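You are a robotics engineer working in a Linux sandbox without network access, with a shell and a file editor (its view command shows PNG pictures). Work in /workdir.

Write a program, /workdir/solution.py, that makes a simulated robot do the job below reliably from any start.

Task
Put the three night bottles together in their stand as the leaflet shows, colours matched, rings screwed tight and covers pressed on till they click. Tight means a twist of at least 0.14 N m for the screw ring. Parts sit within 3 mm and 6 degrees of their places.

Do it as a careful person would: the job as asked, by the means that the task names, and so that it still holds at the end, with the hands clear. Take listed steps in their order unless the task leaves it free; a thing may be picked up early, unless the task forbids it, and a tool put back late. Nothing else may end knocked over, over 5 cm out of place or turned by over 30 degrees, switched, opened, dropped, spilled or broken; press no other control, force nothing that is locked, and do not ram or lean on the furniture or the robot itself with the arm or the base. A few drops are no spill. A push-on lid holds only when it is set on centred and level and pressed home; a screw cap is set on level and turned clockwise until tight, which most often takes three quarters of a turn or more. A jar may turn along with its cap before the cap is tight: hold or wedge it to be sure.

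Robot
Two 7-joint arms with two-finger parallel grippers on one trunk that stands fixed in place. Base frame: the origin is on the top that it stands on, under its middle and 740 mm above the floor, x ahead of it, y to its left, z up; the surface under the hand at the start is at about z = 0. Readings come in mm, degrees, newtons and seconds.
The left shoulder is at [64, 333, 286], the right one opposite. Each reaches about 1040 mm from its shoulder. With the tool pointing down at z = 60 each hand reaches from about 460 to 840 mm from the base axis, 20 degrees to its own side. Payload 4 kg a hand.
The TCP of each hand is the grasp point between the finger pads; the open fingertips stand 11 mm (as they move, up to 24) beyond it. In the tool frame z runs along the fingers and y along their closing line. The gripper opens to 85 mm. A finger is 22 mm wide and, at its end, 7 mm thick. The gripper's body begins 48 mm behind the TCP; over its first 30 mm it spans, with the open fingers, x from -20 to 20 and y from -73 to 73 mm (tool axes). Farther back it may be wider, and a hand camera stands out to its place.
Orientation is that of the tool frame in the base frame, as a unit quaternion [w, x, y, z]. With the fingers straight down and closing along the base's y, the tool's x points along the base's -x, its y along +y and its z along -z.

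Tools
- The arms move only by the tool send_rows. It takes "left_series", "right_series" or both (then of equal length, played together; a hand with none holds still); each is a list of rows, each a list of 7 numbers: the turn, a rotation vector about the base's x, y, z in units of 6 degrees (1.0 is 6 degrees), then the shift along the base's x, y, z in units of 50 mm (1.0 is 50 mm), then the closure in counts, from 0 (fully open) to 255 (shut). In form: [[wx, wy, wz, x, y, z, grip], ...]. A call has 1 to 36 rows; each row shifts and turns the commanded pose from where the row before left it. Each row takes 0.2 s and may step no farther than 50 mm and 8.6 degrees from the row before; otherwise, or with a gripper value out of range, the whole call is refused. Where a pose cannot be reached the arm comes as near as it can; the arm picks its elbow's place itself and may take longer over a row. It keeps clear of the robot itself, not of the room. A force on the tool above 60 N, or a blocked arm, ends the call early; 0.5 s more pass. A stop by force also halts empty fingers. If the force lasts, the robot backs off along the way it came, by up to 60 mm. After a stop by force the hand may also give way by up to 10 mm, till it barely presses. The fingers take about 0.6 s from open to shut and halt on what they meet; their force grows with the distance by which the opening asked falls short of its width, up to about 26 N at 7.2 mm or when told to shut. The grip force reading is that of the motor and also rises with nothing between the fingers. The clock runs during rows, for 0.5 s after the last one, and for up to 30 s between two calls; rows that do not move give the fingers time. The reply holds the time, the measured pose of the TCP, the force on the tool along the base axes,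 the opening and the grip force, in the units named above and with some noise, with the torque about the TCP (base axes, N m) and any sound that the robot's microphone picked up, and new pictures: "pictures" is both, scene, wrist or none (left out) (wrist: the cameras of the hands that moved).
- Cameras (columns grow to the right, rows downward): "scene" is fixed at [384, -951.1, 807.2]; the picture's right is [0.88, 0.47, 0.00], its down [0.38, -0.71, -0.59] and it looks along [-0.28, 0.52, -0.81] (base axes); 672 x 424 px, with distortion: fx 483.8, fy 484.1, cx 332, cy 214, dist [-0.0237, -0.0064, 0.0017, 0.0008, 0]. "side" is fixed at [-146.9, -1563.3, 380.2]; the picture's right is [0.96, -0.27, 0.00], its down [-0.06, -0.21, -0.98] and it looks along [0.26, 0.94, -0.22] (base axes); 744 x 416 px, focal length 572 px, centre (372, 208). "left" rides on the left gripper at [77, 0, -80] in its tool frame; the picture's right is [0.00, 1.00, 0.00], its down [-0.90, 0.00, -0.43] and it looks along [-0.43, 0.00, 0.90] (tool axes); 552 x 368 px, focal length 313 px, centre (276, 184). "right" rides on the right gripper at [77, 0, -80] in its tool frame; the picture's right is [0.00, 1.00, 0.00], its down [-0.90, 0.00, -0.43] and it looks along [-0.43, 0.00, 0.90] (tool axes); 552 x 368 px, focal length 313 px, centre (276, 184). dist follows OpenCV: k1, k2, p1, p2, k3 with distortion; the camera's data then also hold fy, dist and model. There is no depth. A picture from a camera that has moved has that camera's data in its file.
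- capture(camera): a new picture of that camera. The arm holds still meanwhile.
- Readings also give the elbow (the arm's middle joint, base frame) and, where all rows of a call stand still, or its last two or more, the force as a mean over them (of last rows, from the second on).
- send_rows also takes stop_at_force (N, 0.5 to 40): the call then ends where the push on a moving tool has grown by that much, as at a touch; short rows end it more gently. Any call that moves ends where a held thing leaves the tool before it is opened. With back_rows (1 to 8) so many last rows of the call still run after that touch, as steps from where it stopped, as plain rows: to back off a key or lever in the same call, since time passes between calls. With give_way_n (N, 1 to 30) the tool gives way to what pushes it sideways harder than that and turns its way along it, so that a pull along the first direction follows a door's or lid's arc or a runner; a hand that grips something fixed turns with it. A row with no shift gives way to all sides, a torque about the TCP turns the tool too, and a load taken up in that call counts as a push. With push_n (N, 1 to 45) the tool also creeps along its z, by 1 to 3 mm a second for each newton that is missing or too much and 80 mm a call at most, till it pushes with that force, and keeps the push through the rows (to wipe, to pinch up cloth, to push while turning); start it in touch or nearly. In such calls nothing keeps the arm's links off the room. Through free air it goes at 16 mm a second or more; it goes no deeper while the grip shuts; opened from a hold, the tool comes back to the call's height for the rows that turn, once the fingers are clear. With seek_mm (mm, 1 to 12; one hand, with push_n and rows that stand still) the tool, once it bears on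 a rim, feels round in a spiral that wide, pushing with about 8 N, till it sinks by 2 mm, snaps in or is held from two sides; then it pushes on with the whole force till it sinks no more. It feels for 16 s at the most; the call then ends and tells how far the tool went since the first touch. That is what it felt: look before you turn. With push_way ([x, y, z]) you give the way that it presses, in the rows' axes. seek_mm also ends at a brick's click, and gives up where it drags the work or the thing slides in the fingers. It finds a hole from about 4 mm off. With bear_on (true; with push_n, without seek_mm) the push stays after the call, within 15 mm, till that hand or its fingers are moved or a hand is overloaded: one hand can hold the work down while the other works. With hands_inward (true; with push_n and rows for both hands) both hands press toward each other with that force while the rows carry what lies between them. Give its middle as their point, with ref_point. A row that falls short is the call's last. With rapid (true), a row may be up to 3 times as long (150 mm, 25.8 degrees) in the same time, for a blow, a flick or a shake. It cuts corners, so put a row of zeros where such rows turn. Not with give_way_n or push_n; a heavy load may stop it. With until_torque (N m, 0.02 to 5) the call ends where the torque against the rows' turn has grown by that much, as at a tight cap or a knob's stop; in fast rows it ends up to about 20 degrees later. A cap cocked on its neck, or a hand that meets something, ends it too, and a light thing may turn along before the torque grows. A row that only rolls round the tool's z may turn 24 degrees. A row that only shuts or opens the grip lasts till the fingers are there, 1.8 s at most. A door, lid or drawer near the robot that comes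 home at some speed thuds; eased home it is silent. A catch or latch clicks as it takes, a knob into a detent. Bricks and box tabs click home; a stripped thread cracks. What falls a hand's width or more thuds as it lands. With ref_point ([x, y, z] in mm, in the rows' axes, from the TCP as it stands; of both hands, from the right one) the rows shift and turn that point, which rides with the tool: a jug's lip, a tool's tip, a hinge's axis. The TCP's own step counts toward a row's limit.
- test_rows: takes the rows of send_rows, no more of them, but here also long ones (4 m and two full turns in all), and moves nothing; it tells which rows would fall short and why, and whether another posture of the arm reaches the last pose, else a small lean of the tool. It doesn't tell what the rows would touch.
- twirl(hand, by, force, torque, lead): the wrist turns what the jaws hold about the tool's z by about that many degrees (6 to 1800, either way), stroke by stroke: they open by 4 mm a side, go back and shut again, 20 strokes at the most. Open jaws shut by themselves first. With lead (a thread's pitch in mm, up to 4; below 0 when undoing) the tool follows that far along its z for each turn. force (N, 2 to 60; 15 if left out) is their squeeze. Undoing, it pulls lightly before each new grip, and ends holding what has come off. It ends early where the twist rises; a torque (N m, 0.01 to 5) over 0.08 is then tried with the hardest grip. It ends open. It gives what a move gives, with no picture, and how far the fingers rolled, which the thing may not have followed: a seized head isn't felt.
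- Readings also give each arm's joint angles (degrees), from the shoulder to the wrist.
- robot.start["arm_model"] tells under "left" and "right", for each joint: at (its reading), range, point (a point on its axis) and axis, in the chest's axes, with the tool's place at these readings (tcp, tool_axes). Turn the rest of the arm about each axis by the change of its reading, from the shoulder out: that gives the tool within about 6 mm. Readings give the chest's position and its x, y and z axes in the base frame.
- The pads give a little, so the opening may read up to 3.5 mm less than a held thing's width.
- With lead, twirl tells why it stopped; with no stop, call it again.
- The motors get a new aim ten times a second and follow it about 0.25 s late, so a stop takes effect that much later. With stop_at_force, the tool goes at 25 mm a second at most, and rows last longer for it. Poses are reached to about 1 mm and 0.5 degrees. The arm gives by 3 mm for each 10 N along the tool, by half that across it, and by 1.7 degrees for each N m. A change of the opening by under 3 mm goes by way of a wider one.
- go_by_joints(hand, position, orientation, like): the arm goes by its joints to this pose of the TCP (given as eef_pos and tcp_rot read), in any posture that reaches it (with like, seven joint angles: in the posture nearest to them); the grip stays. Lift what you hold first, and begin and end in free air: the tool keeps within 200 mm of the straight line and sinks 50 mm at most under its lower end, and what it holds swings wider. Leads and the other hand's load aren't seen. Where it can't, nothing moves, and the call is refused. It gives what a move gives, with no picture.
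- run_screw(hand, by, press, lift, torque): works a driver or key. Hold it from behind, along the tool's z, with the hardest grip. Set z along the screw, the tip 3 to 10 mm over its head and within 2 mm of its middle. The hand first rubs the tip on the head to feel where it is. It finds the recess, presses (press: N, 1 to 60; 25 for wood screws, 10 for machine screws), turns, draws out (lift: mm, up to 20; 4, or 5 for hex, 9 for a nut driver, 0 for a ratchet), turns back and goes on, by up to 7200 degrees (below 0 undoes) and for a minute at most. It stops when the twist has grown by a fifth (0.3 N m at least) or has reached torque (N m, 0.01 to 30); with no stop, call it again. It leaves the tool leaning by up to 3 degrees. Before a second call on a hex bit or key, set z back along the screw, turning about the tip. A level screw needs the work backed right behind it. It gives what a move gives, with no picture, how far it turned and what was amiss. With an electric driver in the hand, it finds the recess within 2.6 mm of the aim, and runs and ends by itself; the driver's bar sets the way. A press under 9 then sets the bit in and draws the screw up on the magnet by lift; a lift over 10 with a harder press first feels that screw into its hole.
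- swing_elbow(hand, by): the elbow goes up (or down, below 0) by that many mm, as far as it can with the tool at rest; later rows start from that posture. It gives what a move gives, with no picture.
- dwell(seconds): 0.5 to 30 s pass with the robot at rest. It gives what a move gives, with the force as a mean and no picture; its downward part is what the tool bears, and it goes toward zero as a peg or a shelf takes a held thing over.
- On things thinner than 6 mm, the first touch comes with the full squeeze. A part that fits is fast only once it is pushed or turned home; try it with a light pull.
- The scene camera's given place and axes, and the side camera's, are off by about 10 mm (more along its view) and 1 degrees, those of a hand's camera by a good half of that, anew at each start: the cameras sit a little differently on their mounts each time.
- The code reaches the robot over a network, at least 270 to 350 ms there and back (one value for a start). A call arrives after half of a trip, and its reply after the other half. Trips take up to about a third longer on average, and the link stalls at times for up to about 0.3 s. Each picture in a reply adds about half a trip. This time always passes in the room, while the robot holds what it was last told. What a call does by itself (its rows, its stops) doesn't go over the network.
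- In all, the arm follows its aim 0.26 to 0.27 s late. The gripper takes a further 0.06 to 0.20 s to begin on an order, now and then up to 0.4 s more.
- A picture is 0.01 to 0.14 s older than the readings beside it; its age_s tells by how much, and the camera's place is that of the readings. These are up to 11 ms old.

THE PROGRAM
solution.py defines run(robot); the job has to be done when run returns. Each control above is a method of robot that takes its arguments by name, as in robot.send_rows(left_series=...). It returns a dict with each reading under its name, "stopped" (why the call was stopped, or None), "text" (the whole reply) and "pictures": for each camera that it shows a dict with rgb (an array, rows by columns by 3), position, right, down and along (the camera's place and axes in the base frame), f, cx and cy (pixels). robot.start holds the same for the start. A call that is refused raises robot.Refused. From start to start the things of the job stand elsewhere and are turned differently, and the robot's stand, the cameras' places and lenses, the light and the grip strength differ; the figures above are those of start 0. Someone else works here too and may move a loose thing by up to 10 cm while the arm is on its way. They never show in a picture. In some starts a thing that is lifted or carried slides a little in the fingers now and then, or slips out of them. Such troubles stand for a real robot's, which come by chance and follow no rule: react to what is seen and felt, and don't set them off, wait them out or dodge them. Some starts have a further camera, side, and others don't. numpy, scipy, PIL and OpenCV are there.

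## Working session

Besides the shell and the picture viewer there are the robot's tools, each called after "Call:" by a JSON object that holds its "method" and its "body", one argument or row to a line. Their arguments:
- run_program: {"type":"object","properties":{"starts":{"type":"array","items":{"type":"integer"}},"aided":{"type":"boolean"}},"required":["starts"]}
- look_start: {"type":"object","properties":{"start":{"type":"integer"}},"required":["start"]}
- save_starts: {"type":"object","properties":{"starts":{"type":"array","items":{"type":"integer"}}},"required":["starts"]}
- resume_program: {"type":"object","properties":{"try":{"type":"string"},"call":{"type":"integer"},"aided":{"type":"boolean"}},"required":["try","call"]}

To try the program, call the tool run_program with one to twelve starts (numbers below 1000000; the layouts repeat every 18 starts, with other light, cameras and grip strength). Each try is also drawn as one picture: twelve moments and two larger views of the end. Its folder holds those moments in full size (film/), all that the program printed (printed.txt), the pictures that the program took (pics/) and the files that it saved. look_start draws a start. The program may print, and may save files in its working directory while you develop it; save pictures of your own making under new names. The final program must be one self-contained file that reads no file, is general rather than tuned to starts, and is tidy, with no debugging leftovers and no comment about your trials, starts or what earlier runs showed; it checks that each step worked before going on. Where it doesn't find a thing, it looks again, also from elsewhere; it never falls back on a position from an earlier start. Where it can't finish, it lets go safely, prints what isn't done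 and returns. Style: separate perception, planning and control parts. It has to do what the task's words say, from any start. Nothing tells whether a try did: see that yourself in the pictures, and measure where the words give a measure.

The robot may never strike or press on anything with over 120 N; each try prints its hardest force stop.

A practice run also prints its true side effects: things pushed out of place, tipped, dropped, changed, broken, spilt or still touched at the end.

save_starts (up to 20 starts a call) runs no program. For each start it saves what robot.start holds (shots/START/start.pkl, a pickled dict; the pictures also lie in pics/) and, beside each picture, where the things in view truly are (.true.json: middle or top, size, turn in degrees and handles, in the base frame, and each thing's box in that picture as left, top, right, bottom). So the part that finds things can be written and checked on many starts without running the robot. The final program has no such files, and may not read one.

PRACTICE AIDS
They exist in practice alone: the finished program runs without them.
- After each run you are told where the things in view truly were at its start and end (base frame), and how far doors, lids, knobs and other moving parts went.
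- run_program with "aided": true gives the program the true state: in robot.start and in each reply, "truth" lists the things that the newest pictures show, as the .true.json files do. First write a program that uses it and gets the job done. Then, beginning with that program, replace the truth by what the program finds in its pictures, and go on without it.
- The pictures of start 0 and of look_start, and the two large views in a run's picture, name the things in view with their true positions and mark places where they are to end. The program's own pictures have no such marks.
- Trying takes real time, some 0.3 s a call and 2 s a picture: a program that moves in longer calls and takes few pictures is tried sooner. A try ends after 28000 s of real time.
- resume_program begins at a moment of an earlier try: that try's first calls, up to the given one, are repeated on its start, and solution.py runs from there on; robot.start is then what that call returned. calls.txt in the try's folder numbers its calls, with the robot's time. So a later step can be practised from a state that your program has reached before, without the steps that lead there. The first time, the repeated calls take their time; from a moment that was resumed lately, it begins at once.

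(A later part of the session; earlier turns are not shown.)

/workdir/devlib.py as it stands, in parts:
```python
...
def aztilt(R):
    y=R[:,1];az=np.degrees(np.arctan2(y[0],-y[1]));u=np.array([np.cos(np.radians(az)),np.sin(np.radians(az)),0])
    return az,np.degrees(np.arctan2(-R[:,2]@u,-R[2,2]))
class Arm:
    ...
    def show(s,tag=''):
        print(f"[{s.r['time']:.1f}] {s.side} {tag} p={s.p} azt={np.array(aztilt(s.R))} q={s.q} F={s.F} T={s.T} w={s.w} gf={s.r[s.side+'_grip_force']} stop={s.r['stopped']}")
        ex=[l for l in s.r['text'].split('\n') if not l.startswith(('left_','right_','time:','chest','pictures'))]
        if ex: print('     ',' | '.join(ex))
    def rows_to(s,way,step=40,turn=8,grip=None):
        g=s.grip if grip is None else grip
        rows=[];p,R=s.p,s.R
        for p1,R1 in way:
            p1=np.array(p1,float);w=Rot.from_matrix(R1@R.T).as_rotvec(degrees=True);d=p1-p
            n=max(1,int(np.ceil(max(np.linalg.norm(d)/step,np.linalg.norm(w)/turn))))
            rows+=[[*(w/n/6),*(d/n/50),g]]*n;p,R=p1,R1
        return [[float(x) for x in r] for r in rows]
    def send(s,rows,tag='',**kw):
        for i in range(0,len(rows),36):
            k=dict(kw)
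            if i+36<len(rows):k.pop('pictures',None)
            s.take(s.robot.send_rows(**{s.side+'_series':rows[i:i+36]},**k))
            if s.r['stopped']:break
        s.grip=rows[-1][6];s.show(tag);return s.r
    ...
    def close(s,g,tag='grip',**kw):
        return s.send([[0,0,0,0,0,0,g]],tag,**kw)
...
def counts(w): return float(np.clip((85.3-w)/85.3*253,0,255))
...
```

View /workdir/view/a.png

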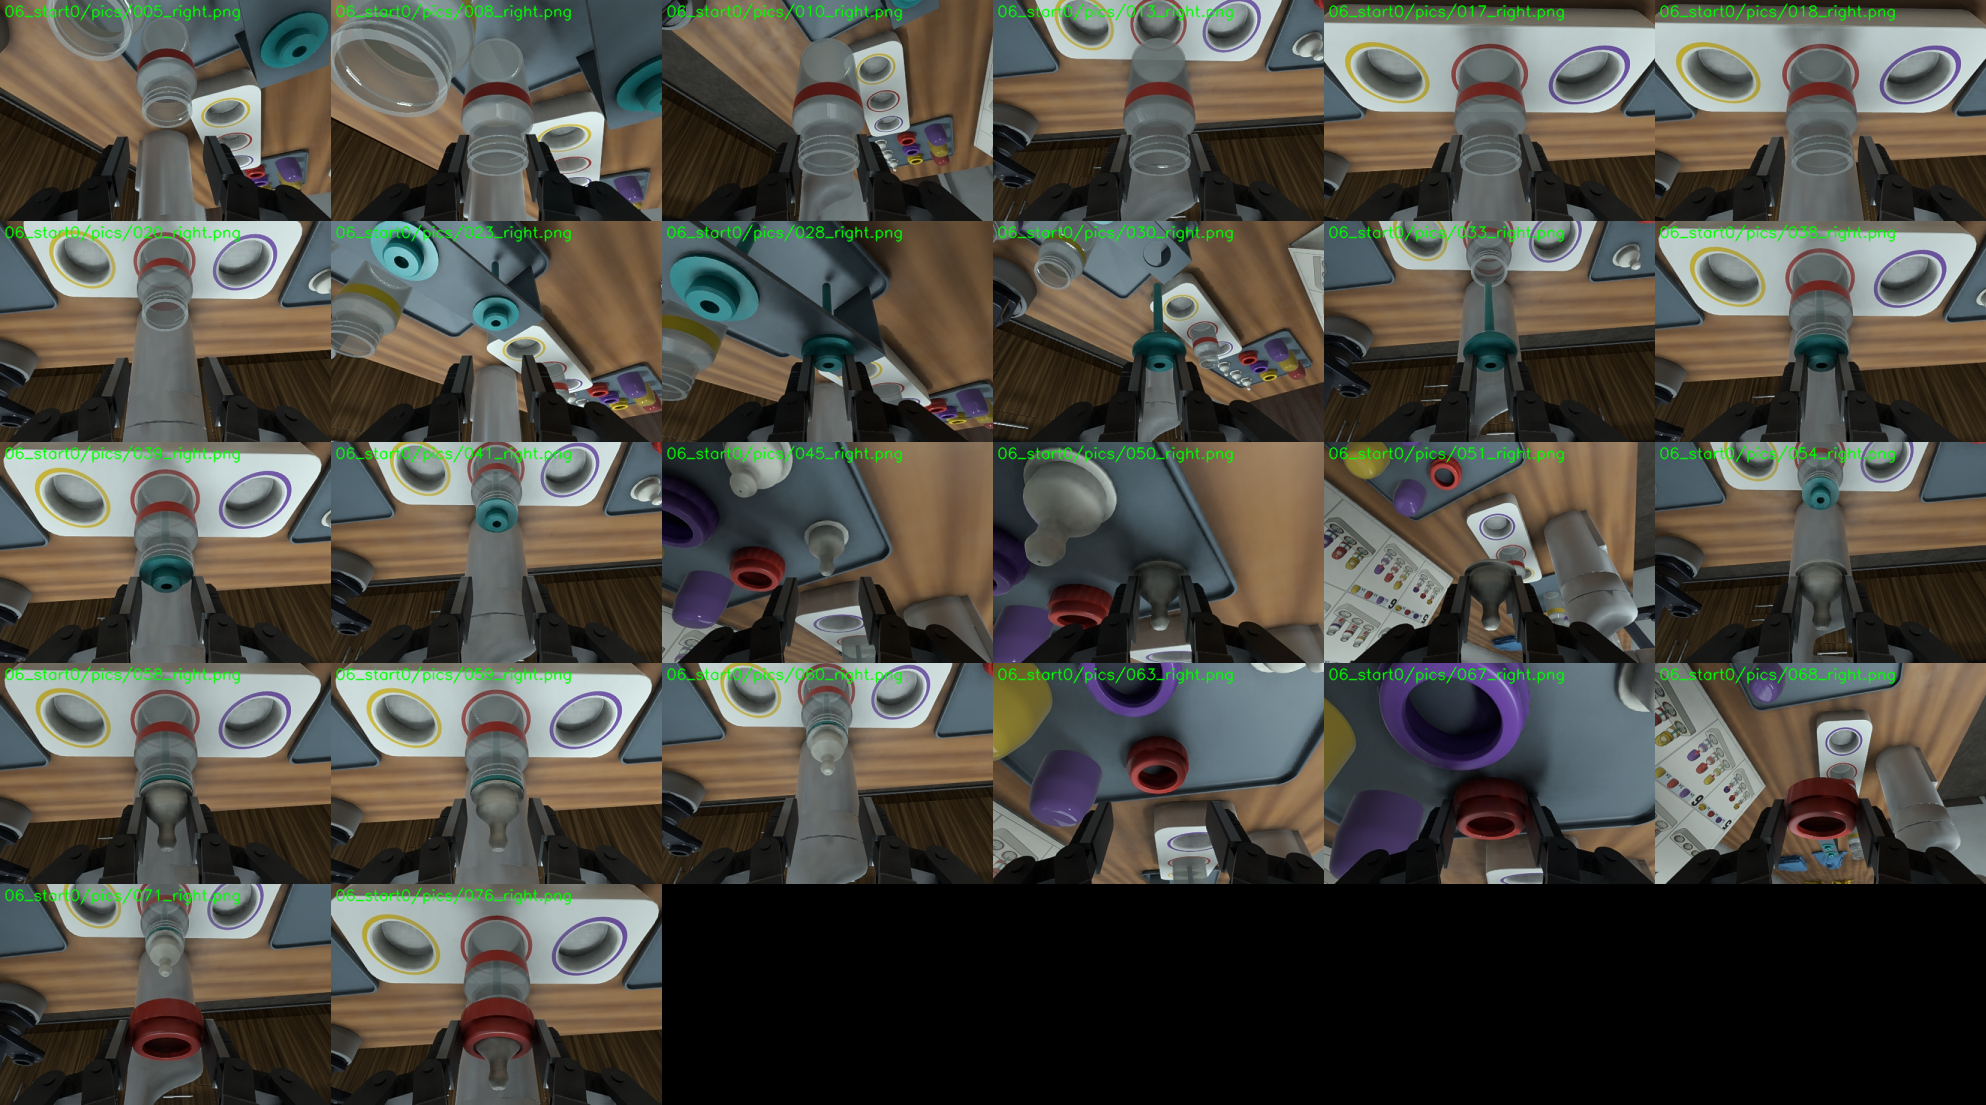

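```bash
cd /workdir; cat >> devlib.py <<'E'

def near(r,name,p):
    t=[t for t in r.get('truth',[]) if name in t['name'] and 'tray' not in t['name'] and np.linalg.norm(np.array(t['centre'][:2])-p[:2])<40]
    print('      T',' ; '.join(f"{t['name'].split()[-1]} {t['centre']} y{t['yaw']:.0f} t{t['tilt']} {t['foot_top_z']}" for t in t))
def spin_rows(A,c,deg,dz=0,step=6):
    n=int(np.ceil(abs(deg)/step));way=[]
    for k in range(1,n+1):
        Q=Rot.from_rotvec([0,0,deg*k/n],degrees=True).as_matrix();cc=np.array([c[0],c[1],A.p[2]])
        way.append((cc+Q@(A.p-cc)+[0,0,dz*k/n],Q@A.R))
    return A.rows_to(way,turn=8.5)
def axis_torque(A,c):
    r=(A.p-np.array([c[0],c[1],A.p[2]]))/1000
    return (A.T+np.cross(r,A.F))[2]
E
sed -i "s/if not l.startswith(('left_','right_','time:','chest','pictures'))/if not l.startswith(('left_','right_','time:','chest','pictures','stopped in')) and 'joints allow' not in l/" devlib.py
cat > solution.py <<'E'
import sys,os,pickle
sys.path.insert(0,'/workdir')
from devlib import *
def run(robot):
    R=Arm(robot,'right',255);c=(185,-344)
    still=lambda n:[[0,0,0,0,0,0,R.grip]]*n
    R.send(still(6),'push',push_n=6,push_way=[0,0,-1],pictures='wrist');near(R.r,'',R.p)
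    for k in range(7):
        az=aztilt(R.R)[0]
        R.send(spin_rows(R,c,-45-az)+still(3),'turn',push_n=6,push_way=[0,0,-1],until_torque=0.25,pictures='wrist');near(R.r,'',R.p);print('    tz',axis_torque(R,c))
        if R.r['stopped']:break
        R.close(counts(62));near(R.r,'',R.p)
        R.send(spin_rows(R,c,40-aztilt(R.R)[0],step=8),'back')
        R.close(255);near(R.r,'',R.p)
E
```

```text
(no output)
```

Call:
{"method": "resume_program", "body": {
  "try": "006_start0",
  "call": 58,
  "aided": true
}}

```text
start 0: the program ran to its end; ended at 213 s after 29 calls; force stops 0; side effects: night ring is still touched; picture: runs/007_start0/film.png
truly, at the start (base frame, mm): bottle stand middle [185.0, -344.0, 16.0], turned -98.0 degrees; night bottle middle [170.0, -54.0, 57.0], turned -90.0 degrees; vent tube middle [261.0, 23.0, 55.0], turned -90.0 degrees; silicone teat middle [122.0, -556.0, 23.0], turned -90.0 degrees; night bottle middle [170.0, -130.0, 57.0], turned -90.0 degrees; vent tube middle [262.0, -53.0, 55.0], turned -90.0 degrees; silicone teat middle [122.0, -632.0, 23.0], turned -90.0 degrees; night bottle middle [169.0, 22.0, 57.0], turned -90.0 degrees; vent tube middle [262.0, -129.0, 55.0], turned -90.0 degrees; silicone teat middle [121.0, -708.0, 23.0], turned -90.0 degrees; screw ring middle [196.0, -708.0, 14.0], turned 90.0 degrees; teat cover middle [272.0, -632.0, 28.0], turned 90.0 degrees; screw ring middle [197.0, -556.0, 14.0], turned 90.0 degrees; teat cover middle [271.0, -708.0, 28.0], turned 90.0 degrees; screw ring middle [197.0, -632.0, 14.0], turned 90.0 degrees; teat cover middle [272.0, -556.0, 28.0], turned 90.0 degrees
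truly, at the end (base frame, mm): bottle stand middle [185.0, -344.0, 16.0], turned -98.0 degrees; night bottle middle [170.0, -54.0, 57.0], turned -90.0 degrees; vent tube middle [261.0, 23.0, 55.0], turned -90.0 degrees; silicone teat middle [184.0, -342.0, 135.0], turned -83.0 degrees; night bottle middle [185.0, -343.0, 61.0], turned 94.0 degrees; vent tube middle [262.0, -53.0, 55.0], turned -90.0 degrees; silicone teat middle [122.0, -632.0, 23.0], turned -90.0 degrees; night bottle middle [169.0, 22.0, 57.0], turned -90.0 degrees; vent tube middle [185.0, -343.0, 81.0], turned 111.0 degrees; silicone teat middle [122.0, -708.0, 23.0], turned -90.0 degrees; screw ring middle [197.0, -708.0, 14.0], turned 90.0 degrees; teat cover middle [272.0, -632.0, 28.0], turned 90.0 degrees; screw ring middle [185.0, -343.0, 112.0], turned -2.0 degrees; teat cover middle [271.0, -708.0, 28.0], turned 90.0 degrees; screw ring middle [197.0, -632.0, 14.0], turned 90.0 degrees; teat cover middle [272.0, -556.0, 28.0], turned 90.0 degrees
 q=[-22.5  17.8   5.4 139.4 -12.2  47.8  -6.5] F=[-0.9 -0.1  0. ] T=[ 0.02 -0.01  0.  ] w=62.0 gf=0.0 stop=None
      T stand [185.0, -344.0, 16.0] y-98 t0 [0.0, 32.0] ; teat [185.0, -343.0, 135.0] y-3 t0 [116.0, 154.0] ; bottle [185.0, -344.0, 61.0] y175 t0 [8.0, 113.0] ; tube [184.0, -343.0, 82.0] y-168 t0 [38.0, 125.0] ; ring [185.0, -344.0, 112.0] y81 t0 [102.0, 122.0]
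[197.8] right back p=[ 190.2 -337.9  115.4] azt=[39.93 25.22] q=[  6.8  18.3 -13.9 140.3  16.9  47.3   4.8] F=[ 0.   0.8 -0.2] T=[-0.01 -0.01  0.05] w=62.0 gf=0.1 stop=None
[199.8] right grip p=[ 190.3 -338.   115.9] azt=[40.03 25.22] q=[  6.7  18.2 -13.9 140.3  16.9  47.4   4.9] F=[-0.4  0.2  1.3] T=[-0.02  0.01 -0.01] w=48.6 gf=25.7 stop=None
      T stand [185.0, -344.0, 16.0] y-98 t0 [0.0, 32.0] ; teat [184.0, -342.0, 135.0] y-3 t1 [116.0, 154.0] ; bottle [185.0, -343.0, 61.0] y175 t1 [8.0, 114.0] ; tube [184.0, -343.0, 82.0] y-168 t1 [38.0, 125.0] ; ring [184.0, -343.0, 112.0] y81 t1 [102.0, 123.0]
[206.6] right turn p=[ 191.4 -349.5  115.2] azt=[-44.8   25.44] q=[-21.9  18.2   6.1 139.4 -12.1  47.6  -6.6] F=[-0.3 -0.8  7.1] T=[-0.02  0.01 -0.01] w=47.9 gf=25.2 stop=None
      T stand [185.0, -344.0, 16.0] y-98 t0 [0.0, 32.0] ; teat [186.0, -343.0, 135.0] y-84 t0 [116.0, 154.0] ; bottle [185.0, -343.0, 60.0] y94 t0 [8.0, 113.0] ; tube [186.0, -343.0, 81.0] y111 t0 [38.0, 125.0] ; ring [185.0, -343.0, 112.0] y-2 t0 [102.0, 122.0]
    tz -0.016770000000000004
[208.4] right grip p=[ 191.4 -349.5  115.3] azt=[-44.91  25.33] q=[-21.9  18.1   6.1 139.5 -12.1  47.6  -6.6] F=[0.6 0.5 0.8] T=[ 0.02 -0.01  0.  ] w=61.8 gf=0.0 stop=None
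      T stand [185.0, -344.0, 16.0] y-98 t0 [0.0, 32.0] ; teat [186.0, -343.0, 135.0] y-84 t0 [116.0, 154.0] ; bottle [185.0, -344.0, 61.0] y94 t0 [8.0, 113.0] ; tube [186.0, -343.0, 82.0] y111 t0 [38.0, 125.0] ; ring [185.0, -344.0, 112.0] y-2 t0 [102.0, 122.0]
[211.5] right back p=[ 191.4 -337.6  113. ] azt=[40.15 25.3 ] q=[  7.3  19.  -13.2 140.1  16.9  46.9   5.1] F=[ 0.2 -0.7  0.2] T=[-0.07  0.01 -0.02] w=61.8 gf=0.0 stop=None
[213.2] right grip p=[ 191.4 -337.7  113. ] azt=[39.87 25.25] q=[  7.2  19.  -13.1 140.1  16.9  46.9   5.1] F=[ 0.3 -0.8  1. ] T=[ 0.01  0.01 -0.01] w=47.9 gf=25.7 stop=None
      T stand [185.0, -344.0, 16.0] y-98 t0 [0.0, 32.0] ; teat [184.0, -342.0, 135.0] y-83 t0 [116.0, 154.0] ; bottle [185.0, -343.0, 61.0] y94 t0 [8.0, 113.0] ; tube [185.0, -343.0, 81.0] y111 t0 [38.0, 125.0] ; ring [185.0, -343.0, 112.0] y-2 t0 [102.0, 123.0]
```

```bash
cd /workdir; grep -v -e "joints allow" -e settle runs/007_start0/printed.txt | awk '/grip p=/{getline; next} /back p=/{next} {print}' | cut -c1-290 | head -40
```

```text
[133.1] right push p=[ 188.4 -344.6  131.2] azt=[-6.56 24.98] q=[-13.8  16.2  -8.4 136.4   2.2  52.5  -3.1] F=[-0.5 -1.4  5.6] T=[0.04 0.04 0.  ] w=48.8 gf=26.1 stop=None
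      T stand [185.0, -344.0, 16.0] y-98 t0 [0.0, 32.0] ; teat [184.0, -344.0, 135.0] y24 t0 [116.0, 154.0] ; bottle [184.0, -344.0, 61.0] y-157 t0 [8.0, 113.0] ; tube [185.0, -344.0, 82.0] y-141 t0 [38.0, 125.0] ; ring [184.0, -344.0, 117.0] y-177 t0 [107.0, 127.0]
[136.1] right turn p=[ 187.4 -346.5  130.7] azt=[-45.03  25.11] q=[-25.6  14.7   1.4 139.  -10.2  50.8  -9.8] F=[ 0.8 -0.2  7.3] T=[ 0.01 -0.06 -0.01] w=48.8 gf=25.8 stop=None
      T stand [185.0, -344.0, 16.0] y-98 t0 [0.0, 32.0] ; teat [184.0, -344.0, 135.0] y23 t0 [116.0, 154.0] ; bottle [184.0, -344.0, 61.0] y-158 t0 [8.0, 113.0] ; tube [185.0, -344.0, 82.0] y-142 t0 [38.0, 125.0] ; ring [184.0, -344.0, 117.0] y145 t0 [106.0, 127.0]
    tz -0.008480000000000001
[147.3] right turn p=[ 188.5 -348.3  127.2] azt=[-45.02  25.48] q=[-25.2  15.6   2.6 139.  -10.7  50.2  -8.5] F=[0.6 1.2 6.8] T=[ 0.03 -0.02  0.03] w=47.5 gf=25.5 stop=None
      T stand [185.0, -344.0, 16.0] y-98 t0 [0.0, 32.0] ; teat [185.0, -344.0, 135.0] y17 t0 [116.0, 154.0] ; bottle [184.0, -344.0, 60.0] y-164 t0 [8.0, 113.0] ; tube [185.0, -344.0, 81.0] y-148 t0 [38.0, 125.0] ; ring [185.0, -344.0, 116.0] y60 t0 [105.0, 126.0]
    tz 0.03678000000000001
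[158.5] right turn p=[ 189.5 -348.   124.6] azt=[-45.08  25.38] q=[-24.1  16.2   3.5 139.1 -11.   49.6  -8.4] F=[-0.6 -1.3  6.4] T=[-0.07 -0.02  0.01] w=48.3 gf=25.7 stop=None
      T stand [185.0, -344.0, 16.0] y-98 t0 [0.0, 32.0] ; teat [185.0, -342.0, 135.0] y16 t1 [116.0, 154.0] ; bottle [185.0, -344.0, 61.0] y-166 t1 [8.0, 113.0] ; tube [184.0, -343.0, 82.0] y-150 t1 [38.0, 125.0] ; ring [185.0, -343.0, 115.0] y-25 t1 [104.0, 125.0]
    tz 0.0017499999999999998
[169.9] right turn p=[ 190.  -348.2  121.4] azt=[-45.    25.44] q=[-23.5  16.9   4.3 139.2 -11.3  49.   -7.7] F=[-0.7  0.8  6.9] T=[0.03 0.   0.02] w=49.1 gf=25.7 stop=None
      T stand [185.0, -344.0, 16.0] y-98 t0 [0.0, 32.0] ; teat [185.0, -343.0, 135.0] y13 t0 [116.0, 154.0] ; bottle [185.0, -344.0, 60.0] y-169 t0 [8.0, 113.0] ; tube [185.0, -344.0, 81.0] y-153 t0 [38.0, 125.0] ; ring [185.0, -344.0, 114.0] y-110 t0 [103.0, 124.0]
    tz 0.02106000000000001
[181.2] right turn p=[ 190.3 -347.7  119.6] azt=[-44.8   25.44] q=[-22.6  17.3   4.9 139.3 -11.7  48.6  -7.5] F=[-0.8 -0.1  7.2] T=[ 0.05  0.03 -0.03] w=49.3 gf=25.9 stop=None
      T stand [185.0, -344.0, 16.0] y-98 t0 [0.0, 32.0] ; teat [186.0, -343.0, 135.0] y9 t1 [116.0, 154.0] ; bottle [185.0, -343.0, 61.0] y-172 t1 [8.0, 114.0] ; tube [185.0, -343.0, 82.0] y-155 t1 [38.0, 125.0] ; ring [186.0, -343.0, 113.0] y165 t1 [102.0, 124.0]
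    tz -0.03348999999999999
[193.0] right turn p=[ 191.4 -348.   116.4] azt=[-44.78  25.37] q=[-22.5  17.8   5.4 139.5 -12.2  47.8  -6.6] F=[-1.1 -0.2  5.6] T=[0.08 0.02 0.02] w=49.4 gf=25.7 stop=None
      T stand [185.0, -344.0, 16.0] y-98 t0 [0.0, 32.0] ; teat [187.0, -342.0, 135.0] y-3 t1 [116.0, 155.0] ; bottle [186.0, -343.0, 61.0] y175 t1 [8.0, 114.0] ; tube [186.0, -342.0, 82.0] y-168 t1 [38.0, 126.0] ; ring [186.0, -343.0, 113.0] y81 t1 [102.0, 123.0]
    tz 0.01432
[206.6] right turn p=[ 191.4 -349.5  115.2] azt=[-44.8   25.44] q=[-21.9  18.2   6.1 139.4 -12.1  47.6  -6.6] F=[-0.3 -0.8  7.1] T=[-0.02  0.01 -0.01] w=47.9 gf=25.2 stop=None
      T stand [185.0, -344.0, 16.0] y-98 t0 [0.0, 32.0] ; teat [186.0, -343.0, 135.0] y-84 t0 [116.0, 154.0] ; bottle [185.0, -343.0, 60.0] y94 t0 [8.0, 113.0] ; tube [186.0, -343.0, 81.0] y111 t0 [38.0, 125.0] ; ring [185.0, -343.0, 112.0] y-2 t0 [102.0, 122.0]
    tz -0.016770000000000004
```

```bash
cd /workdir; cat > solution.py <<'E'
import sys,os,pickle
sys.path.insert(0,'/workdir')
from devlib import *
def run(robot):
    R=Arm(robot,'right',255);c=(185,-344)
    still=lambda n:[[0,0,0,0,0,0,R.grip]]*n
    R.send(still(15),'zero');T0=axis_torque(R,c);print('T0',T0)
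    for push in (12,20,28,36):
        R.send(still(6),'push',push_n=push,push_way=[0,0,-1],pictures='wrist');near(R.r,'',R.p)
        R.send(spin_rows(R,c,-20,step=3)+still(15),'turn',push_n=push,push_way=[0,0,-1],pictures='wrist');near(R.r,'',R.p);print('    tz',axis_torque(R,c))
E
```

```text
(no output)
```

Call:
{"method": "resume_program", "body": {
  "try": "007_start0",
  "call": 87,
  "aided": true
}}

```text
start 0: the program ran to its end; ended at 248 s after 9 calls; force stops 0; side effects: night flask is still touched; night ring is still touched; picture: runs/008_start0/film.png
truly, at the start (base frame, mm): bottle stand middle [185.0, -344.0, 16.0], turned -98.0 degrees; night bottle middle [170.0, -54.0, 57.0], turned -90.0 degrees; vent tube middle [261.0, 23.0, 55.0], turned -90.0 degrees; silicone teat middle [122.0, -556.0, 23.0], turned -90.0 degrees; night bottle middle [170.0, -130.0, 57.0], turned -90.0 degrees; vent tube middle [262.0, -53.0, 55.0], turned -90.0 degrees; silicone teat middle [122.0, -632.0, 23.0], turned -90.0 degrees; night bottle middle [169.0, 22.0, 57.0], turned -90.0 degrees; vent tube middle [262.0, -129.0, 55.0], turned -90.0 degrees; silicone teat middle [121.0, -708.0, 23.0], turned -90.0 degrees; screw ring middle [196.0, -708.0, 14.0], turned 90.0 degrees; teat cover middle [272.0, -632.0, 28.0], turned 90.0 degrees; screw ring middle [197.0, -556.0, 14.0], turned 90.0 degrees; teat cover middle [271.0, -708.0, 28.0], turned 90.0 degrees; screw ring middle [197.0, -632.0, 14.0], turned 90.0 degrees; teat cover middle [272.0, -556.0, 28.0], turned 90.0 degrees
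truly, at the end (base frame, mm): bottle stand middle [185.0, -344.0, 16.0], turned -98.0 degrees; night bottle middle [170.0, -54.0, 57.0], turned -90.0 degrees; vent tube middle [261.0, 23.0, 55.0], turned -90.0 degrees; silicone teat middle [186.0, -344.0, 135.0], turned -151.0 degrees; night bottle middle [186.0, -344.0, 60.0], turned 26.0 degrees; silicone teat middle [122.0, -632.0, 23.0], turned -90.0 degrees; night bottle middle [169.0, 22.0, 57.0], turned -90.0 degrees; vent tube middle [186.0, -344.0, 81.0], turned 44.0 degrees; silicone teat middle [122.0, -708.0, 23.0], turned -90.0 degrees; screw ring middle [197.0, -708.0, 14.0], turned 90.0 degrees; teat cover middle [272.0, -632.0, 28.0], turned 90.0 degrees; screw ring middle [186.0, -344.0, 112.0], turned -84.0 degrees; teat cover middle [271.0, -708.0, 28.0], turned 90.0 degrees; screw ring middle [197.0, -632.0, 14.0], turned 90.0 degrees; teat cover middle [272.0, -556.0, 28.0], turned 90.0 degrees; ring tray middle [197.0, -632.0, 6.0], turned -90.0 degrees
0, -344.0, 16.0] y-98 t0 [0.0, 32.0] ; teat [184.0, -343.0, 135.0] y-97 t0 [116.0, 154.0] ; bottle [184.0, -343.0, 60.0] y81 t0 [8.0, 113.0] ; tube [184.0, -343.0, 81.0] y98 t0 [38.0, 125.0] ; ring [184.0, -343.0, 112.0] y-23 t0 [101.0, 122.0]
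[232.1] right turn p=[ 193.8 -343.4  110.9] azt=[ 0.06 25.41] q=[ -6.7  20.4  -4.  137.    3.   48.    0.2] F=[-1.1 -0.9 19.4] T=[ 0.05  0.16 -0.01] w=47.9 gf=25.3 stop=None
      T stand [185.0, -344.0, 16.0] y-98 t0 [0.0, 32.0] ; teat [185.0, -342.0, 135.0] y-110 t0 [116.0, 154.0] ; bottle [185.0, -343.0, 60.0] y67 t0 [8.0, 113.0] ; tube [185.0, -343.0, 81.0] y84 t0 [38.0, 125.0] ; ring [185.0, -343.0, 112.0] y-43 t0 [101.0, 122.0]
    tz -0.017259999999999984
[234.4] right push p=[ 194.2 -343.3  106.5] azt=[-0.03 25.41] q=[ -6.4  21.2  -3.9 137.2   3.2  47.   -0.2] F=[-0.1  0.5 27.6] T=[-0.04  0.11  0.01] w=47.8 gf=24.3 stop=None
      T stand [185.0, -344.0, 16.0] y-98 t0 [0.0, 32.0] ; teat [185.0, -343.0, 135.0] y-111 t0 [116.0, 154.0] ; bottle [185.0, -343.0, 60.0] y66 t0 [8.0, 113.0] ; tube [185.0, -343.0, 81.0] y83 t0 [38.0, 125.0] ; ring [185.0, -343.0, 112.0] y-44 t0 [101.0, 122.0]
[239.8] right turn p=[ 194.  -346.7  106.1] azt=[-20.08  25.35] q=[-13.7  21.1   0.4 137.5  -3.9  46.7  -2.7] F=[ 0.9  0.4 30. ] T=[-0.05  0.17  0.08] w=47.8 gf=24.8 stop=None
      T stand [185.0, -344.0, 16.0] y-98 t0 [0.0, 32.0] ; teat [186.0, -343.0, 135.0] y-131 t0 [116.0, 154.0] ; bottle [186.0, -344.0, 60.0] y46 t0 [8.0, 113.0] ; tube [186.0, -343.0, 81.0] y64 t0 [38.0, 125.0] ; ring [186.0, -344.0, 112.0] y-64 t0 [101.0, 122.0]
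    tz 0.08603
[241.9] right push p=[ 194.3 -346.6  105.9] azt=[-20.1   25.49] q=[-13.5  21.2   0.4 137.4  -3.8  46.8  -2.9] F=[-0.8 -0.9 35.3] T=[-0.04  0.14 -0.01] w=47.8 gf=25.0 stop=None
      T stand [185.0, -344.0, 16.0] y-98 t0 [0.0, 32.0] ; teat [186.0, -343.0, 135.0] y-131 t0 [116.0, 154.0] ; bottle [186.0, -344.0, 60.0] y46 t0 [8.0, 113.0] ; tube [186.0, -343.0, 81.0] y64 t0 [38.0, 125.0] ; ring [186.0, -344.0, 112.0] y-64 t0 [101.0, 122.0]
[247.3] right turn p=[ 192.7 -349.8  105.9] azt=[-40.3   25.37] q=[-20.9  20.4   4.7 139.3 -11.   45.7  -5.2] F=[ 0.7  0.8 35.3] T=[ 0.1   0.1  -0.06] w=47.8 gf=24.9 stop=None
      T stand [185.0, -344.0, 16.0] y-98 t0 [0.0, 32.0] ; teat [186.0, -344.0, 135.0] y-151 t0 [116.0, 154.0] ; bottle [186.0, -344.0, 60.0] y26 t0 [8.0, 113.0] ; tube [186.0, -344.0, 81.0] y44 t0 [38.0, 125.0] ; ring [186.0, -344.0, 112.0] y-84 t0 [101.0, 122.0]
    tz -0.04978
```

```bash
cd /workdir; tail -3 runs/007_start0/calls.txt; ls runs; cat runs/008_start0/printed.txt | cut -c1-290 | head -40
```

```text
85 208.4 s send_rows
86 211.5 s send_rows
87 213.2 s send_rows
002_start16
003_start0
004_start0
005_start0
006_start0
007_start0
008_start0
[217.1] right zero p=[ 191.6 -337.7  113. ] azt=[39.87 25.25] q=[  7.2  19.  -13.1 140.1  16.9  46.9   5.1] F=[-0.1  0.2  0.3] T=[ 0.   -0.02 -0.03] w=47.9 gf=26.0 stop=None
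T0 -0.02805
[219.1] right push p=[ 191.7 -337.7  112.6] azt=[39.97 25.35] q=[  7.2  19.2 -13.1 140.   16.9  47.    5.1] F=[-0.1 -0.4 13. ] T=[0.03 0.08 0.01] w=47.9 gf=25.9 stop=None
      T stand [185.0, -344.0, 16.0] y-98 t0 [0.0, 32.0] ; teat [184.0, -342.0, 135.0] y-83 t0 [116.0, 154.0] ; bottle [185.0, -343.0, 60.0] y94 t0 [8.0, 113.0] ; tube [185.0, -343.0, 81.0] y111 t0 [38.0, 125.0] ; ring [185.0, -343.0, 112.0] y-2 t0 [102.0, 122.0]
[224.5] right turn p=[ 192.7 -340.4  112.5] azt=[19.89 25.52] q=[  0.3  20.   -8.5 137.8   9.9  48.1   2.8] F=[-0.4 -0.8 12.6] T=[-0.04  0.09  0.  ] w=47.9 gf=26.0 stop=None
      T stand [185.0, -344.0, 16.0] y-98 t0 [0.0, 32.0] ; teat [184.0, -342.0, 135.0] y-96 t0 [116.0, 154.0] ; bottle [185.0, -343.0, 60.0] y81 t0 [8.0, 113.0] ; tube [184.0, -343.0, 81.0] y98 t0 [38.0, 125.0] ; ring [185.0, -343.0, 112.0] y-22 t0 [102.0, 122.0]
    tz -0.004719999999999983
[226.7] right push p=[ 192.5 -340.5  112.2] azt=[19.86 25.5 ] q=[  0.2  20.   -8.5 137.8   9.9  48.    2.8] F=[ 0.1  0.2 18.4] T=[-0.03  0.16  0.04] w=47.9 gf=25.9 stop=None
      T stand [185.0, -344.0, 16.0] y-98 t0 [0.0, 32.0] ; teat [184.0, -343.0, 135.0] y-97 t0 [116.0, 154.0] ; bottle [184.0, -343.0, 60.0] y81 t0 [8.0, 113.0] ; tube [184.0, -343.0, 81.0] y98 t0 [38.0, 125.0] ; ring [184.0, -343.0, 112.0] y-23 t0 [101.0, 122.0]
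[232.1] right turn p=[ 193.8 -343.4  110.9] azt=[ 0.06 25.41] q=[ -6.7  20.4  -4.  137.    3.   48.    0.2] F=[-1.1 -0.9 19.4] T=[ 0.05  0.16 -0.01] w=47.9 gf=25.3 stop=None
      T stand [185.0, -344.0, 16.0] y-98 t0 [0.0, 32.0] ; teat [185.0, -342.0, 135.0] y-110 t0 [116.0, 154.0] ; bottle [185.0, -343.0, 60.0] y67 t0 [8.0, 113.0] ; tube [185.0, -343.0, 81.0] y84 t0 [38.0, 125.0] ; ring [185.0, -343.0, 112.0] y-43 t0 [101.0, 122.0]
    tz -0.017259999999999984
[234.4] right push p=[ 194.2 -343.3  106.5] azt=[-0.03 25.41] q=[ -6.4  21.2  -3.9 137.2   3.2  47.   -0.2] F=[-0.1  0.5 27.6] T=[-0.04  0.11  0.01] w=47.8 gf=24.3 stop=None
      T stand [185.0, -344.0, 16.0] y-98 t0 [0.0, 32.0] ; teat [185.0, -343.0, 135.0] y-111 t0 [116.0, 154.0] ; bottle [185.0, -343.0, 60.0] y66 t0 [8.0, 113.0] ; tube [185.0, -343.0, 81.0] y83 t0 [38.0, 125.0] ; ring [185.0, -343.0, 112.0] y-44 t0 [101.0, 122.0]
[239.8] right turn p=[ 194.  -346.7  106.1] azt=[-20.08  25.35] q=[-13.7  21.1   0.4 137.5  -3.9  46.7  -2.7] F=[ 0.9  0.4 30. ] T=[-0.05  0.17  0.08] w=47.8 gf=24.8 stop=None
      T stand [185.0, -344.0, 16.0] y-98 t0 [0.0, 32.0] ; teat [186.0, -343.0, 135.0] y-131 t0 [116.0, 154.0] ; bottle [186.0, -344.0, 60.0] y46 t0 [8.0, 113.0] ; tube [186.0, -343.0, 81.0] y64 t0 [38.0, 125.0] ; ring [186.0, -344.0, 112.0] y-64 t0 [101.0, 122.0]
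    tz 0.08603
[241.9] right push p=[ 194.3 -346.6  105.9] azt=[-20.1   25.49] q=[-13.5  21.2   0.4 137.4  -3.8  46.8  -2.9] F=[-0.8 -0.9 35.3] T=[-0.04  0.14 -0.01] w=47.8 gf=25.0 stop=None
      T stand [185.0, -344.0, 16.0] y-98 t0 [0.0, 32.0] ; teat [186.0, -343.0, 135.0] y-131 t0 [116.0, 154.0] ; bottle [186.0, -344.0, 60.0] y46 t0 [8.0, 113.0] ; tube [186.0, -343.0, 81.0] y64 t0 [38.0, 125.0] ; ring [186.0, -344.0, 112.0] y-64 t0 [101.0, 122.0]
[247.3] right turn p=[ 192.7 -349.8  105.9] azt=[-40.3   25.37] q=[-20.9  20.4   4.7 139.3 -11.   45.7  -5.2] F=[ 0.7  0.8 35.3] T=[ 0.1   0.1  -0.06] w=47.8 gf=24.9 stop=None
      T stand [185.0, -344.0, 16.0] y-98 t0 [0.0, 32.0] ; teat [186.0, -344.0, 135.0] y-151 t0 [116.0, 154.0] ; bottle [186.0, -344.0, 60.0] y26 t0 [8.0, 113.0] ; tube [186.0, -344.0, 81.0] y44 t0 [38.0, 125.0] ; ring [186.0, -344.0, 112.0] y-84 t0 [101.0, 122.0]
    tz -0.04978
```

```bash
cd /workdir; cat > solution.py <<'E'
import sys,os,pickle
sys.path.insert(0,'/workdir')
from devlib import *
def run(robot):
    R=Arm(robot,'right',255);c=(185,-344)
    still=lambda n:[[0,0,0,0,0,0,R.grip]]*n
    R.send(still(6),'push',push_n=16,push_way=[0,0,-1],pictures='wrist');near(R.r,'',R.p)
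    for tq in (0.03,0.05,0.07,0.09,0.11,0.13,0.16):
        R.send(spin_rows(R,c,-10,step=2),f'turn {tq}',push_n=16,push_way=[0,0,-1],until_torque=tq);near(R.r,'',R.p);print('    tz',axis_torque(R,c))
        R.send(still(6),'push',push_n=16,push_way=[0,0,-1])
    print(R.r['text'])
E
```

```text
(no output)
```

Call:
{"method": "resume_program", "body": {
  "try": "007_start0",
  "call": 87,
  "aided": true
}}

```text
start 0: the program ran to its end; ended at 238 s after 15 calls; force stops 0; side effects: night ring is still touched; picture: runs/009_start0/film.png
truly, at the start (base frame, mm): bottle stand middle [185.0, -344.0, 16.0], turned -98.0 degrees; night bottle middle [170.0, -54.0, 57.0], turned -90.0 degrees; vent tube middle [261.0, 23.0, 55.0], turned -90.0 degrees; silicone teat middle [122.0, -556.0, 23.0], turned -90.0 degrees; night bottle middle [170.0, -130.0, 57.0], turned -90.0 degrees; vent tube middle [262.0, -53.0, 55.0], turned -90.0 degrees; silicone teat middle [122.0, -632.0, 23.0], turned -90.0 degrees; night bottle middle [169.0, 22.0, 57.0], turned -90.0 degrees; vent tube middle [262.0, -129.0, 55.0], turned -90.0 degrees; silicone teat middle [121.0, -708.0, 23.0], turned -90.0 degrees; screw ring middle [196.0, -708.0, 14.0], turned 90.0 degrees; teat cover middle [272.0, -632.0, 28.0], turned 90.0 degrees; screw ring middle [197.0, -556.0, 14.0], turned 90.0 degrees; teat cover middle [271.0, -708.0, 28.0], turned 90.0 degrees; screw ring middle [197.0, -632.0, 14.0], turned 90.0 degrees; teat cover middle [272.0, -556.0, 28.0], turned 90.0 degrees
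truly, at the end (base frame, mm): bottle stand middle [185.0, -344.0, 16.0], turned -98.0 degrees; night bottle middle [170.0, -54.0, 57.0], turned -90.0 degrees; vent tube middle [261.0, 23.0, 55.0], turned -90.0 degrees; silicone teat middle [184.0, -343.0, 135.0], turned -82.0 degrees; night bottle middle [185.0, -343.0, 60.0], turned 95.0 degrees; vent tube middle [262.0, -53.0, 55.0], turned -90.0 degrees; silicone teat middle [122.0, -632.0, 23.0], turned -90.0 degrees; night bottle middle [169.0, 22.0, 57.0], turned -90.0 degrees; vent tube middle [185.0, -343.0, 81.0], turned 113.0 degrees; silicone teat middle [122.0, -708.0, 23.0], turned -90.0 degrees; screw ring middle [197.0, -708.0, 14.0], turned 90.0 degrees; teat cover middle [272.0, -632.0, 28.0], turned 90.0 degrees; screw ring middle [185.0, -343.0, 112.0], turned -6.0 degrees; teat cover middle [271.0, -708.0, 28.0], turned 90.0 degrees; screw ring middle [197.0, -632.0, 14.0], turned 90.0 degrees; teat cover middle [272.0, -556.0, 28.0], turned 90.0 degrees
push p=[ 192.4 -337.8  112.2] azt=[37.71 26.88] q=[  7.1  20.6 -12.4 138.8  16.3  48.3   4.3] F=[ 0.4  0.5 13.8] T=[-0.03  0.11 -0.01] w=47.9 gf=25.6 stop=None
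[232.6] right turn 0.13 p=[ 192.2 -337.9  112.5] azt=[37.08 26.84] q=[  6.9  20.4 -12.3 138.8  16.   48.3   4.3] F=[0.7 0.5 1.3] T=[0.   0.05 0.  ] w=47.9 gf=26.1 stop=stopped in row 2 (right hand): the torque grew by the amount asked; the commanded pose is now the measured one
      T stand [185.0, -344.0, 16.0] y-98 t0 [0.0, 32.0] ; teat [184.0, -343.0, 135.0] y-82 t0 [116.0, 154.0] ; bottle [185.0, -343.0, 61.0] y95 t0 [8.0, 113.0] ; tube [185.0, -343.0, 82.0] y113 t0 [38.0, 125.0] ; ring [185.0, -343.0, 112.0] y-5 t0 [102.0, 123.0]
    tz -0.0006700000000000217
[234.7] right push p=[ 192.3 -337.9  112.1] azt=[37.23 27.1 ] q=[  7.   20.8 -12.3 138.6  16.1  48.4   4.1] F=[-0.3 -1.2 16. ] T=[0.01 0.12 0.02] w=47.9 gf=25.7 stop=None
[235.8] right turn 0.16 p=[ 192.1 -337.9  112.4] azt=[36.72 26.95] q=[  6.8  20.6 -12.2 138.6  15.9  48.4   4.1] F=[0.5 0.4 0.8] T=[-0.02  0.04  0.02] w=47.9 gf=25.5 stop=stopped in row 2 (right hand): the torque grew by the amount asked; the commanded pose is now the measured one
      T stand [185.0, -344.0, 16.0] y-98 t0 [0.0, 32.0] ; teat [184.0, -343.0, 135.0] y-82 t0 [116.0, 154.0] ; bottle [185.0, -343.0, 61.0] y95 t0 [8.0, 113.0] ; tube [185.0, -343.0, 82.0] y113 t0 [38.0, 125.0] ; ring [185.0, -343.0, 112.0] y-6 t0 [102.0, 123.0]
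    tz 0.019789999999999988
[237.9] right push p=[ 192.2 -337.9  112. ] azt=[36.74 27.19] q=[  6.9  21.  -12.1 138.5  15.9  48.6   4. ] F=[ 0.6 -1.  17.8] T=[-0.04  0.16 -0.01] w=47.9 gf=25.3 stop=None
time: 237.9
left_eef_pos: [300.2, 479.8, 329.5]
left_tcp_rot: [0.0, 0.866, 0.501, -0.001]
left_wrist_force: [-0.1, -0.6, -0.8]
left_mean force: [-0.06, 0.1, -0.19]
left_ft_torque: [0.02, -0.04, -0.01]
left_width: 85.2
left_grip_force: 0.0
left_joint angles: [-29.7, -3.3, 2.4, 105.6, 0.1, 77.8, -28.1]
left_elbow: [38.5, 322.7, 705.1]
right_eef_pos: [192.2, -337.9, 112.0]
right_tcp_rot: [0.071, 0.922, 0.307, -0.224]
right_wrist_force: [0.6, -1.0, 17.8]
right_mean force: [0.15, -0.13, 14.54]
right_ft_torque: [-0.04, 0.16, -0.01]
right_width: 47.9
right_grip_force: 25.3
right_joint angles: [6.9, 21.0, -12.1, 138.5, 15.9, 48.6, 4.0]
right_elbow: [211.3, -312.9, 677.8]
right joints allow a turn about the tool's z of: [290.0, -260.0]
chest position: [-0.1, 0.0, 285.9]
chest axes: [[1.0, 0.0, 0.0001], [0.0, 1.0, -0.0002], [-0.0001, 0.0002, 1.0]]
```

```bash
cd /workdir; cat runs/009_start0/printed.txt | grep -v "push p=" | cut -c1-420 | head -24
```

```text
      T stand [185.0, -344.0, 16.0] y-98 t0 [0.0, 32.0] ; teat [184.0, -343.0, 135.0] y-83 t0 [116.0, 154.0] ; bottle [185.0, -343.0, 60.0] y94 t0 [8.0, 113.0] ; tube [185.0, -343.0, 81.0] y111 t0 [38.0, 125.0] ; ring [185.0, -343.0, 112.0] y-2 t0 [102.0, 122.0]
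[216.6] right turn 0.03 p=[ 191.6 -337.9  112.8] azt=[39.61 25.46] q=[  7.2  19.2 -13.  139.9  16.8  47.1   5. ] F=[ 0.6 -1.4  2.3] T=[ 0.02  0.04 -0.03] w=47.9 gf=25.9 stop=stopped in row 2 (right hand): the torque grew by the amount asked; the commanded pose is now the measured one
      T stand [185.0, -344.0, 16.0] y-98 t0 [0.0, 32.0] ; teat [184.0, -343.0, 135.0] y-83 t0 [116.0, 154.0] ; bottle [185.0, -343.0, 61.0] y94 t0 [8.0, 113.0] ; tube [185.0, -343.0, 82.0] y112 t0 [38.0, 125.0] ; ring [185.0, -343.0, 112.0] y-3 t0 [102.0, 123.0]
    tz -0.04290000000000001
[219.8] right turn 0.05 p=[ 191.7 -337.9  112.8] azt=[39.29 25.84] q=[  7.2  19.4 -12.9 139.7  16.7  47.4   4.8] F=[0.6 0.1 1.6] T=[ 0.04 -0.01  0.  ] w=47.9 gf=25.7 stop=stopped in row 2 (right hand): the torque grew by the amount asked; the commanded pose is now the measured one
      T stand [185.0, -344.0, 16.0] y-98 t0 [0.0, 32.0] ; teat [184.0, -343.0, 135.0] y-83 t0 [116.0, 154.0] ; bottle [185.0, -343.0, 61.0] y95 t0 [8.0, 113.0] ; tube [185.0, -343.0, 82.0] y112 t0 [38.0, 125.0] ; ring [185.0, -343.0, 112.0] y-3 t0 [102.0, 123.0]
    tz -0.0029900000000000143
[223.0] right turn 0.07 p=[ 191.9 -337.9  112.7] azt=[39.06 26.06] q=[  7.2  19.7 -12.8 139.5  16.6  47.6   4.7] F=[ 0.1 -0.7  1.5] T=[-0.03 -0.04 -0.01] w=47.9 gf=25.7 stop=stopped in row 2 (right hand): the torque grew by the amount asked; the commanded pose is now the measured one
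      T stand [185.0, -344.0, 16.0] y-98 t0 [0.0, 32.0] ; teat [184.0, -342.0, 135.0] y-82 t0 [116.0, 154.0] ; bottle [185.0, -343.0, 61.0] y95 t0 [8.0, 113.0] ; tube [185.0, -343.0, 82.0] y112 t0 [38.0, 125.0] ; ring [185.0, -343.0, 112.0] y-3 t0 [102.0, 123.0]
    tz -0.015440000000000006
[226.2] right turn 0.09 p=[ 192.  -337.7  112.7] azt=[38.4 26.2] q=[  7.1  19.9 -12.6 139.3  16.4  47.8   4.5] F=[ 0.1 -0.7  1.9] T=[-0.01  0.03  0.02] w=47.9 gf=25.5 stop=stopped in row 2 (right hand): the torque grew by the amount asked; the commanded pose is now the measured one
      T stand [185.0, -344.0, 16.0] y-98 t0 [0.0, 32.0] ; teat [184.0, -343.0, 135.0] y-82 t0 [116.0, 154.0] ; bottle [185.0, -343.0, 61.0] y95 t0 [8.0, 113.0] ; tube [185.0, -343.0, 82.0] y113 t0 [38.0, 125.0] ; ring [185.0, -343.0, 112.0] y-4 t0 [102.0, 123.0]
    tz 0.01447
[229.4] right turn 0.11 p=[ 192.5 -337.6  112.6] azt=[37.75 26.71] q=[  7.2  20.4 -12.5 138.8  16.3  48.2   4.2] F=[-0.7 -1.5  2.2] T=[-0.04 -0.03 -0.01] w=47.9 gf=25.4 stop=stopped in row 2 (right hand): the torque grew by the amount asked; the commanded pose is now the measured one
      T stand [185.0, -344.0, 16.0] y-98 t0 [0.0, 32.0] ; teat [185.0, -342.0, 135.0] y-82 t0 [116.0, 154.0] ; bottle [185.0, -343.0, 61.0] y95 t0 [8.0, 113.0] ; tube [185.0, -343.0, 82.0] y113 t0 [38.0, 125.0] ; ring [186.0, -343.0, 112.0] y-5 t0 [102.0, 123.0]
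    tz -0.016770000000000018
[232.6] right turn 0.13 p=[ 192.2 -337.9  112.5] azt=[37.08 26.84] q=[  6.9  20.4 -12.3 138.8  16.   48.3   4.3] F=[0.7 0.5 1.3] T=[0.   0.05 0.  ] w=47.9 gf=26.1 stop=stopped in row 2 (right hand): the torque grew by the amount asked; the commanded pose is now the measured one
      T stand [185.0, -344.0, 16.0] y-98 t0 [0.0, 32.0] ; teat [184.0, -343.0, 135.0] y-82 t0 [116.0, 154.0] ; bottle [185.0, -343.0, 61.0] y95 t0 [8.0, 113.0] ; tube [185.0, -343.0, 82.0] y113 t0 [38.0, 125.0] ; ring [185.0, -343.0, 112.0] y-5 t0 [102.0, 123.0]
    tz -0.0006700000000000217
[235.8] right turn 0.16 p=[ 192.1 -337.9  112.4] azt=[36.72 26.95] q=[  6.8  20.6 -12.2 138.6  15.9  48.4   4.1] F=[0.5 0.4 0.8] T=[-0.02  0.04  0.02] w=47.9 gf=25.5 stop=stopped in row 2 (right hand): the torque grew by the amount asked; the commanded pose is now the measured one
      T stand [185.0, -344.0, 16.0] y-98 t0 [0.0, 32.0] ; teat [184.0, -343.0, 135.0] y-82 t0 [116.0, 154.0] ; bottle [185.0, -343.0, 61.0] y95 t0 [8.0, 113.0] ; tube [185.0, -343.0, 82.0] y113 t0 [38.0, 125.0] ; ring [185.0, -343.0, 112.0] y-6 t0 [102.0, 123.0]
    tz 0.019789999999999988
time: 237.9
left_eef_pos: [300.2, 479.8, 329.5]
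```

```bash
cd /workdir; cat > solution.py <<'E'
import sys,os,pickle
sys.path.insert(0,'/workdir')
from devlib import *
def run(robot):
    R=Arm(robot,'right',255);c=(185,-344)
    still=lambda n:[[0,0,0,0,0,0,R.grip]]*n
    for push,tqs in ((3,(0.04,0.06,0.08,0.1,0.13,.16)),(8,(0.08,0.1,0.13,0.16,0.2,.25)),(16,(0.16,0.2,0.25,0.3,0.35,0.4))):
      for tq in tqs:
        R.send(still(5),'push',push_n=push,push_way=[0,0,-1])
        R.send(spin_rows(R,c,-12,step=2),f'turn {push} {tq}',push_n=push,push_way=[0,0,-1],until_torque=tq);near(R.r,'',R.p);print('    tz',axis_torque(R,c))
        if not R.r['stopped']:break
E
```

```text
(no output)
```

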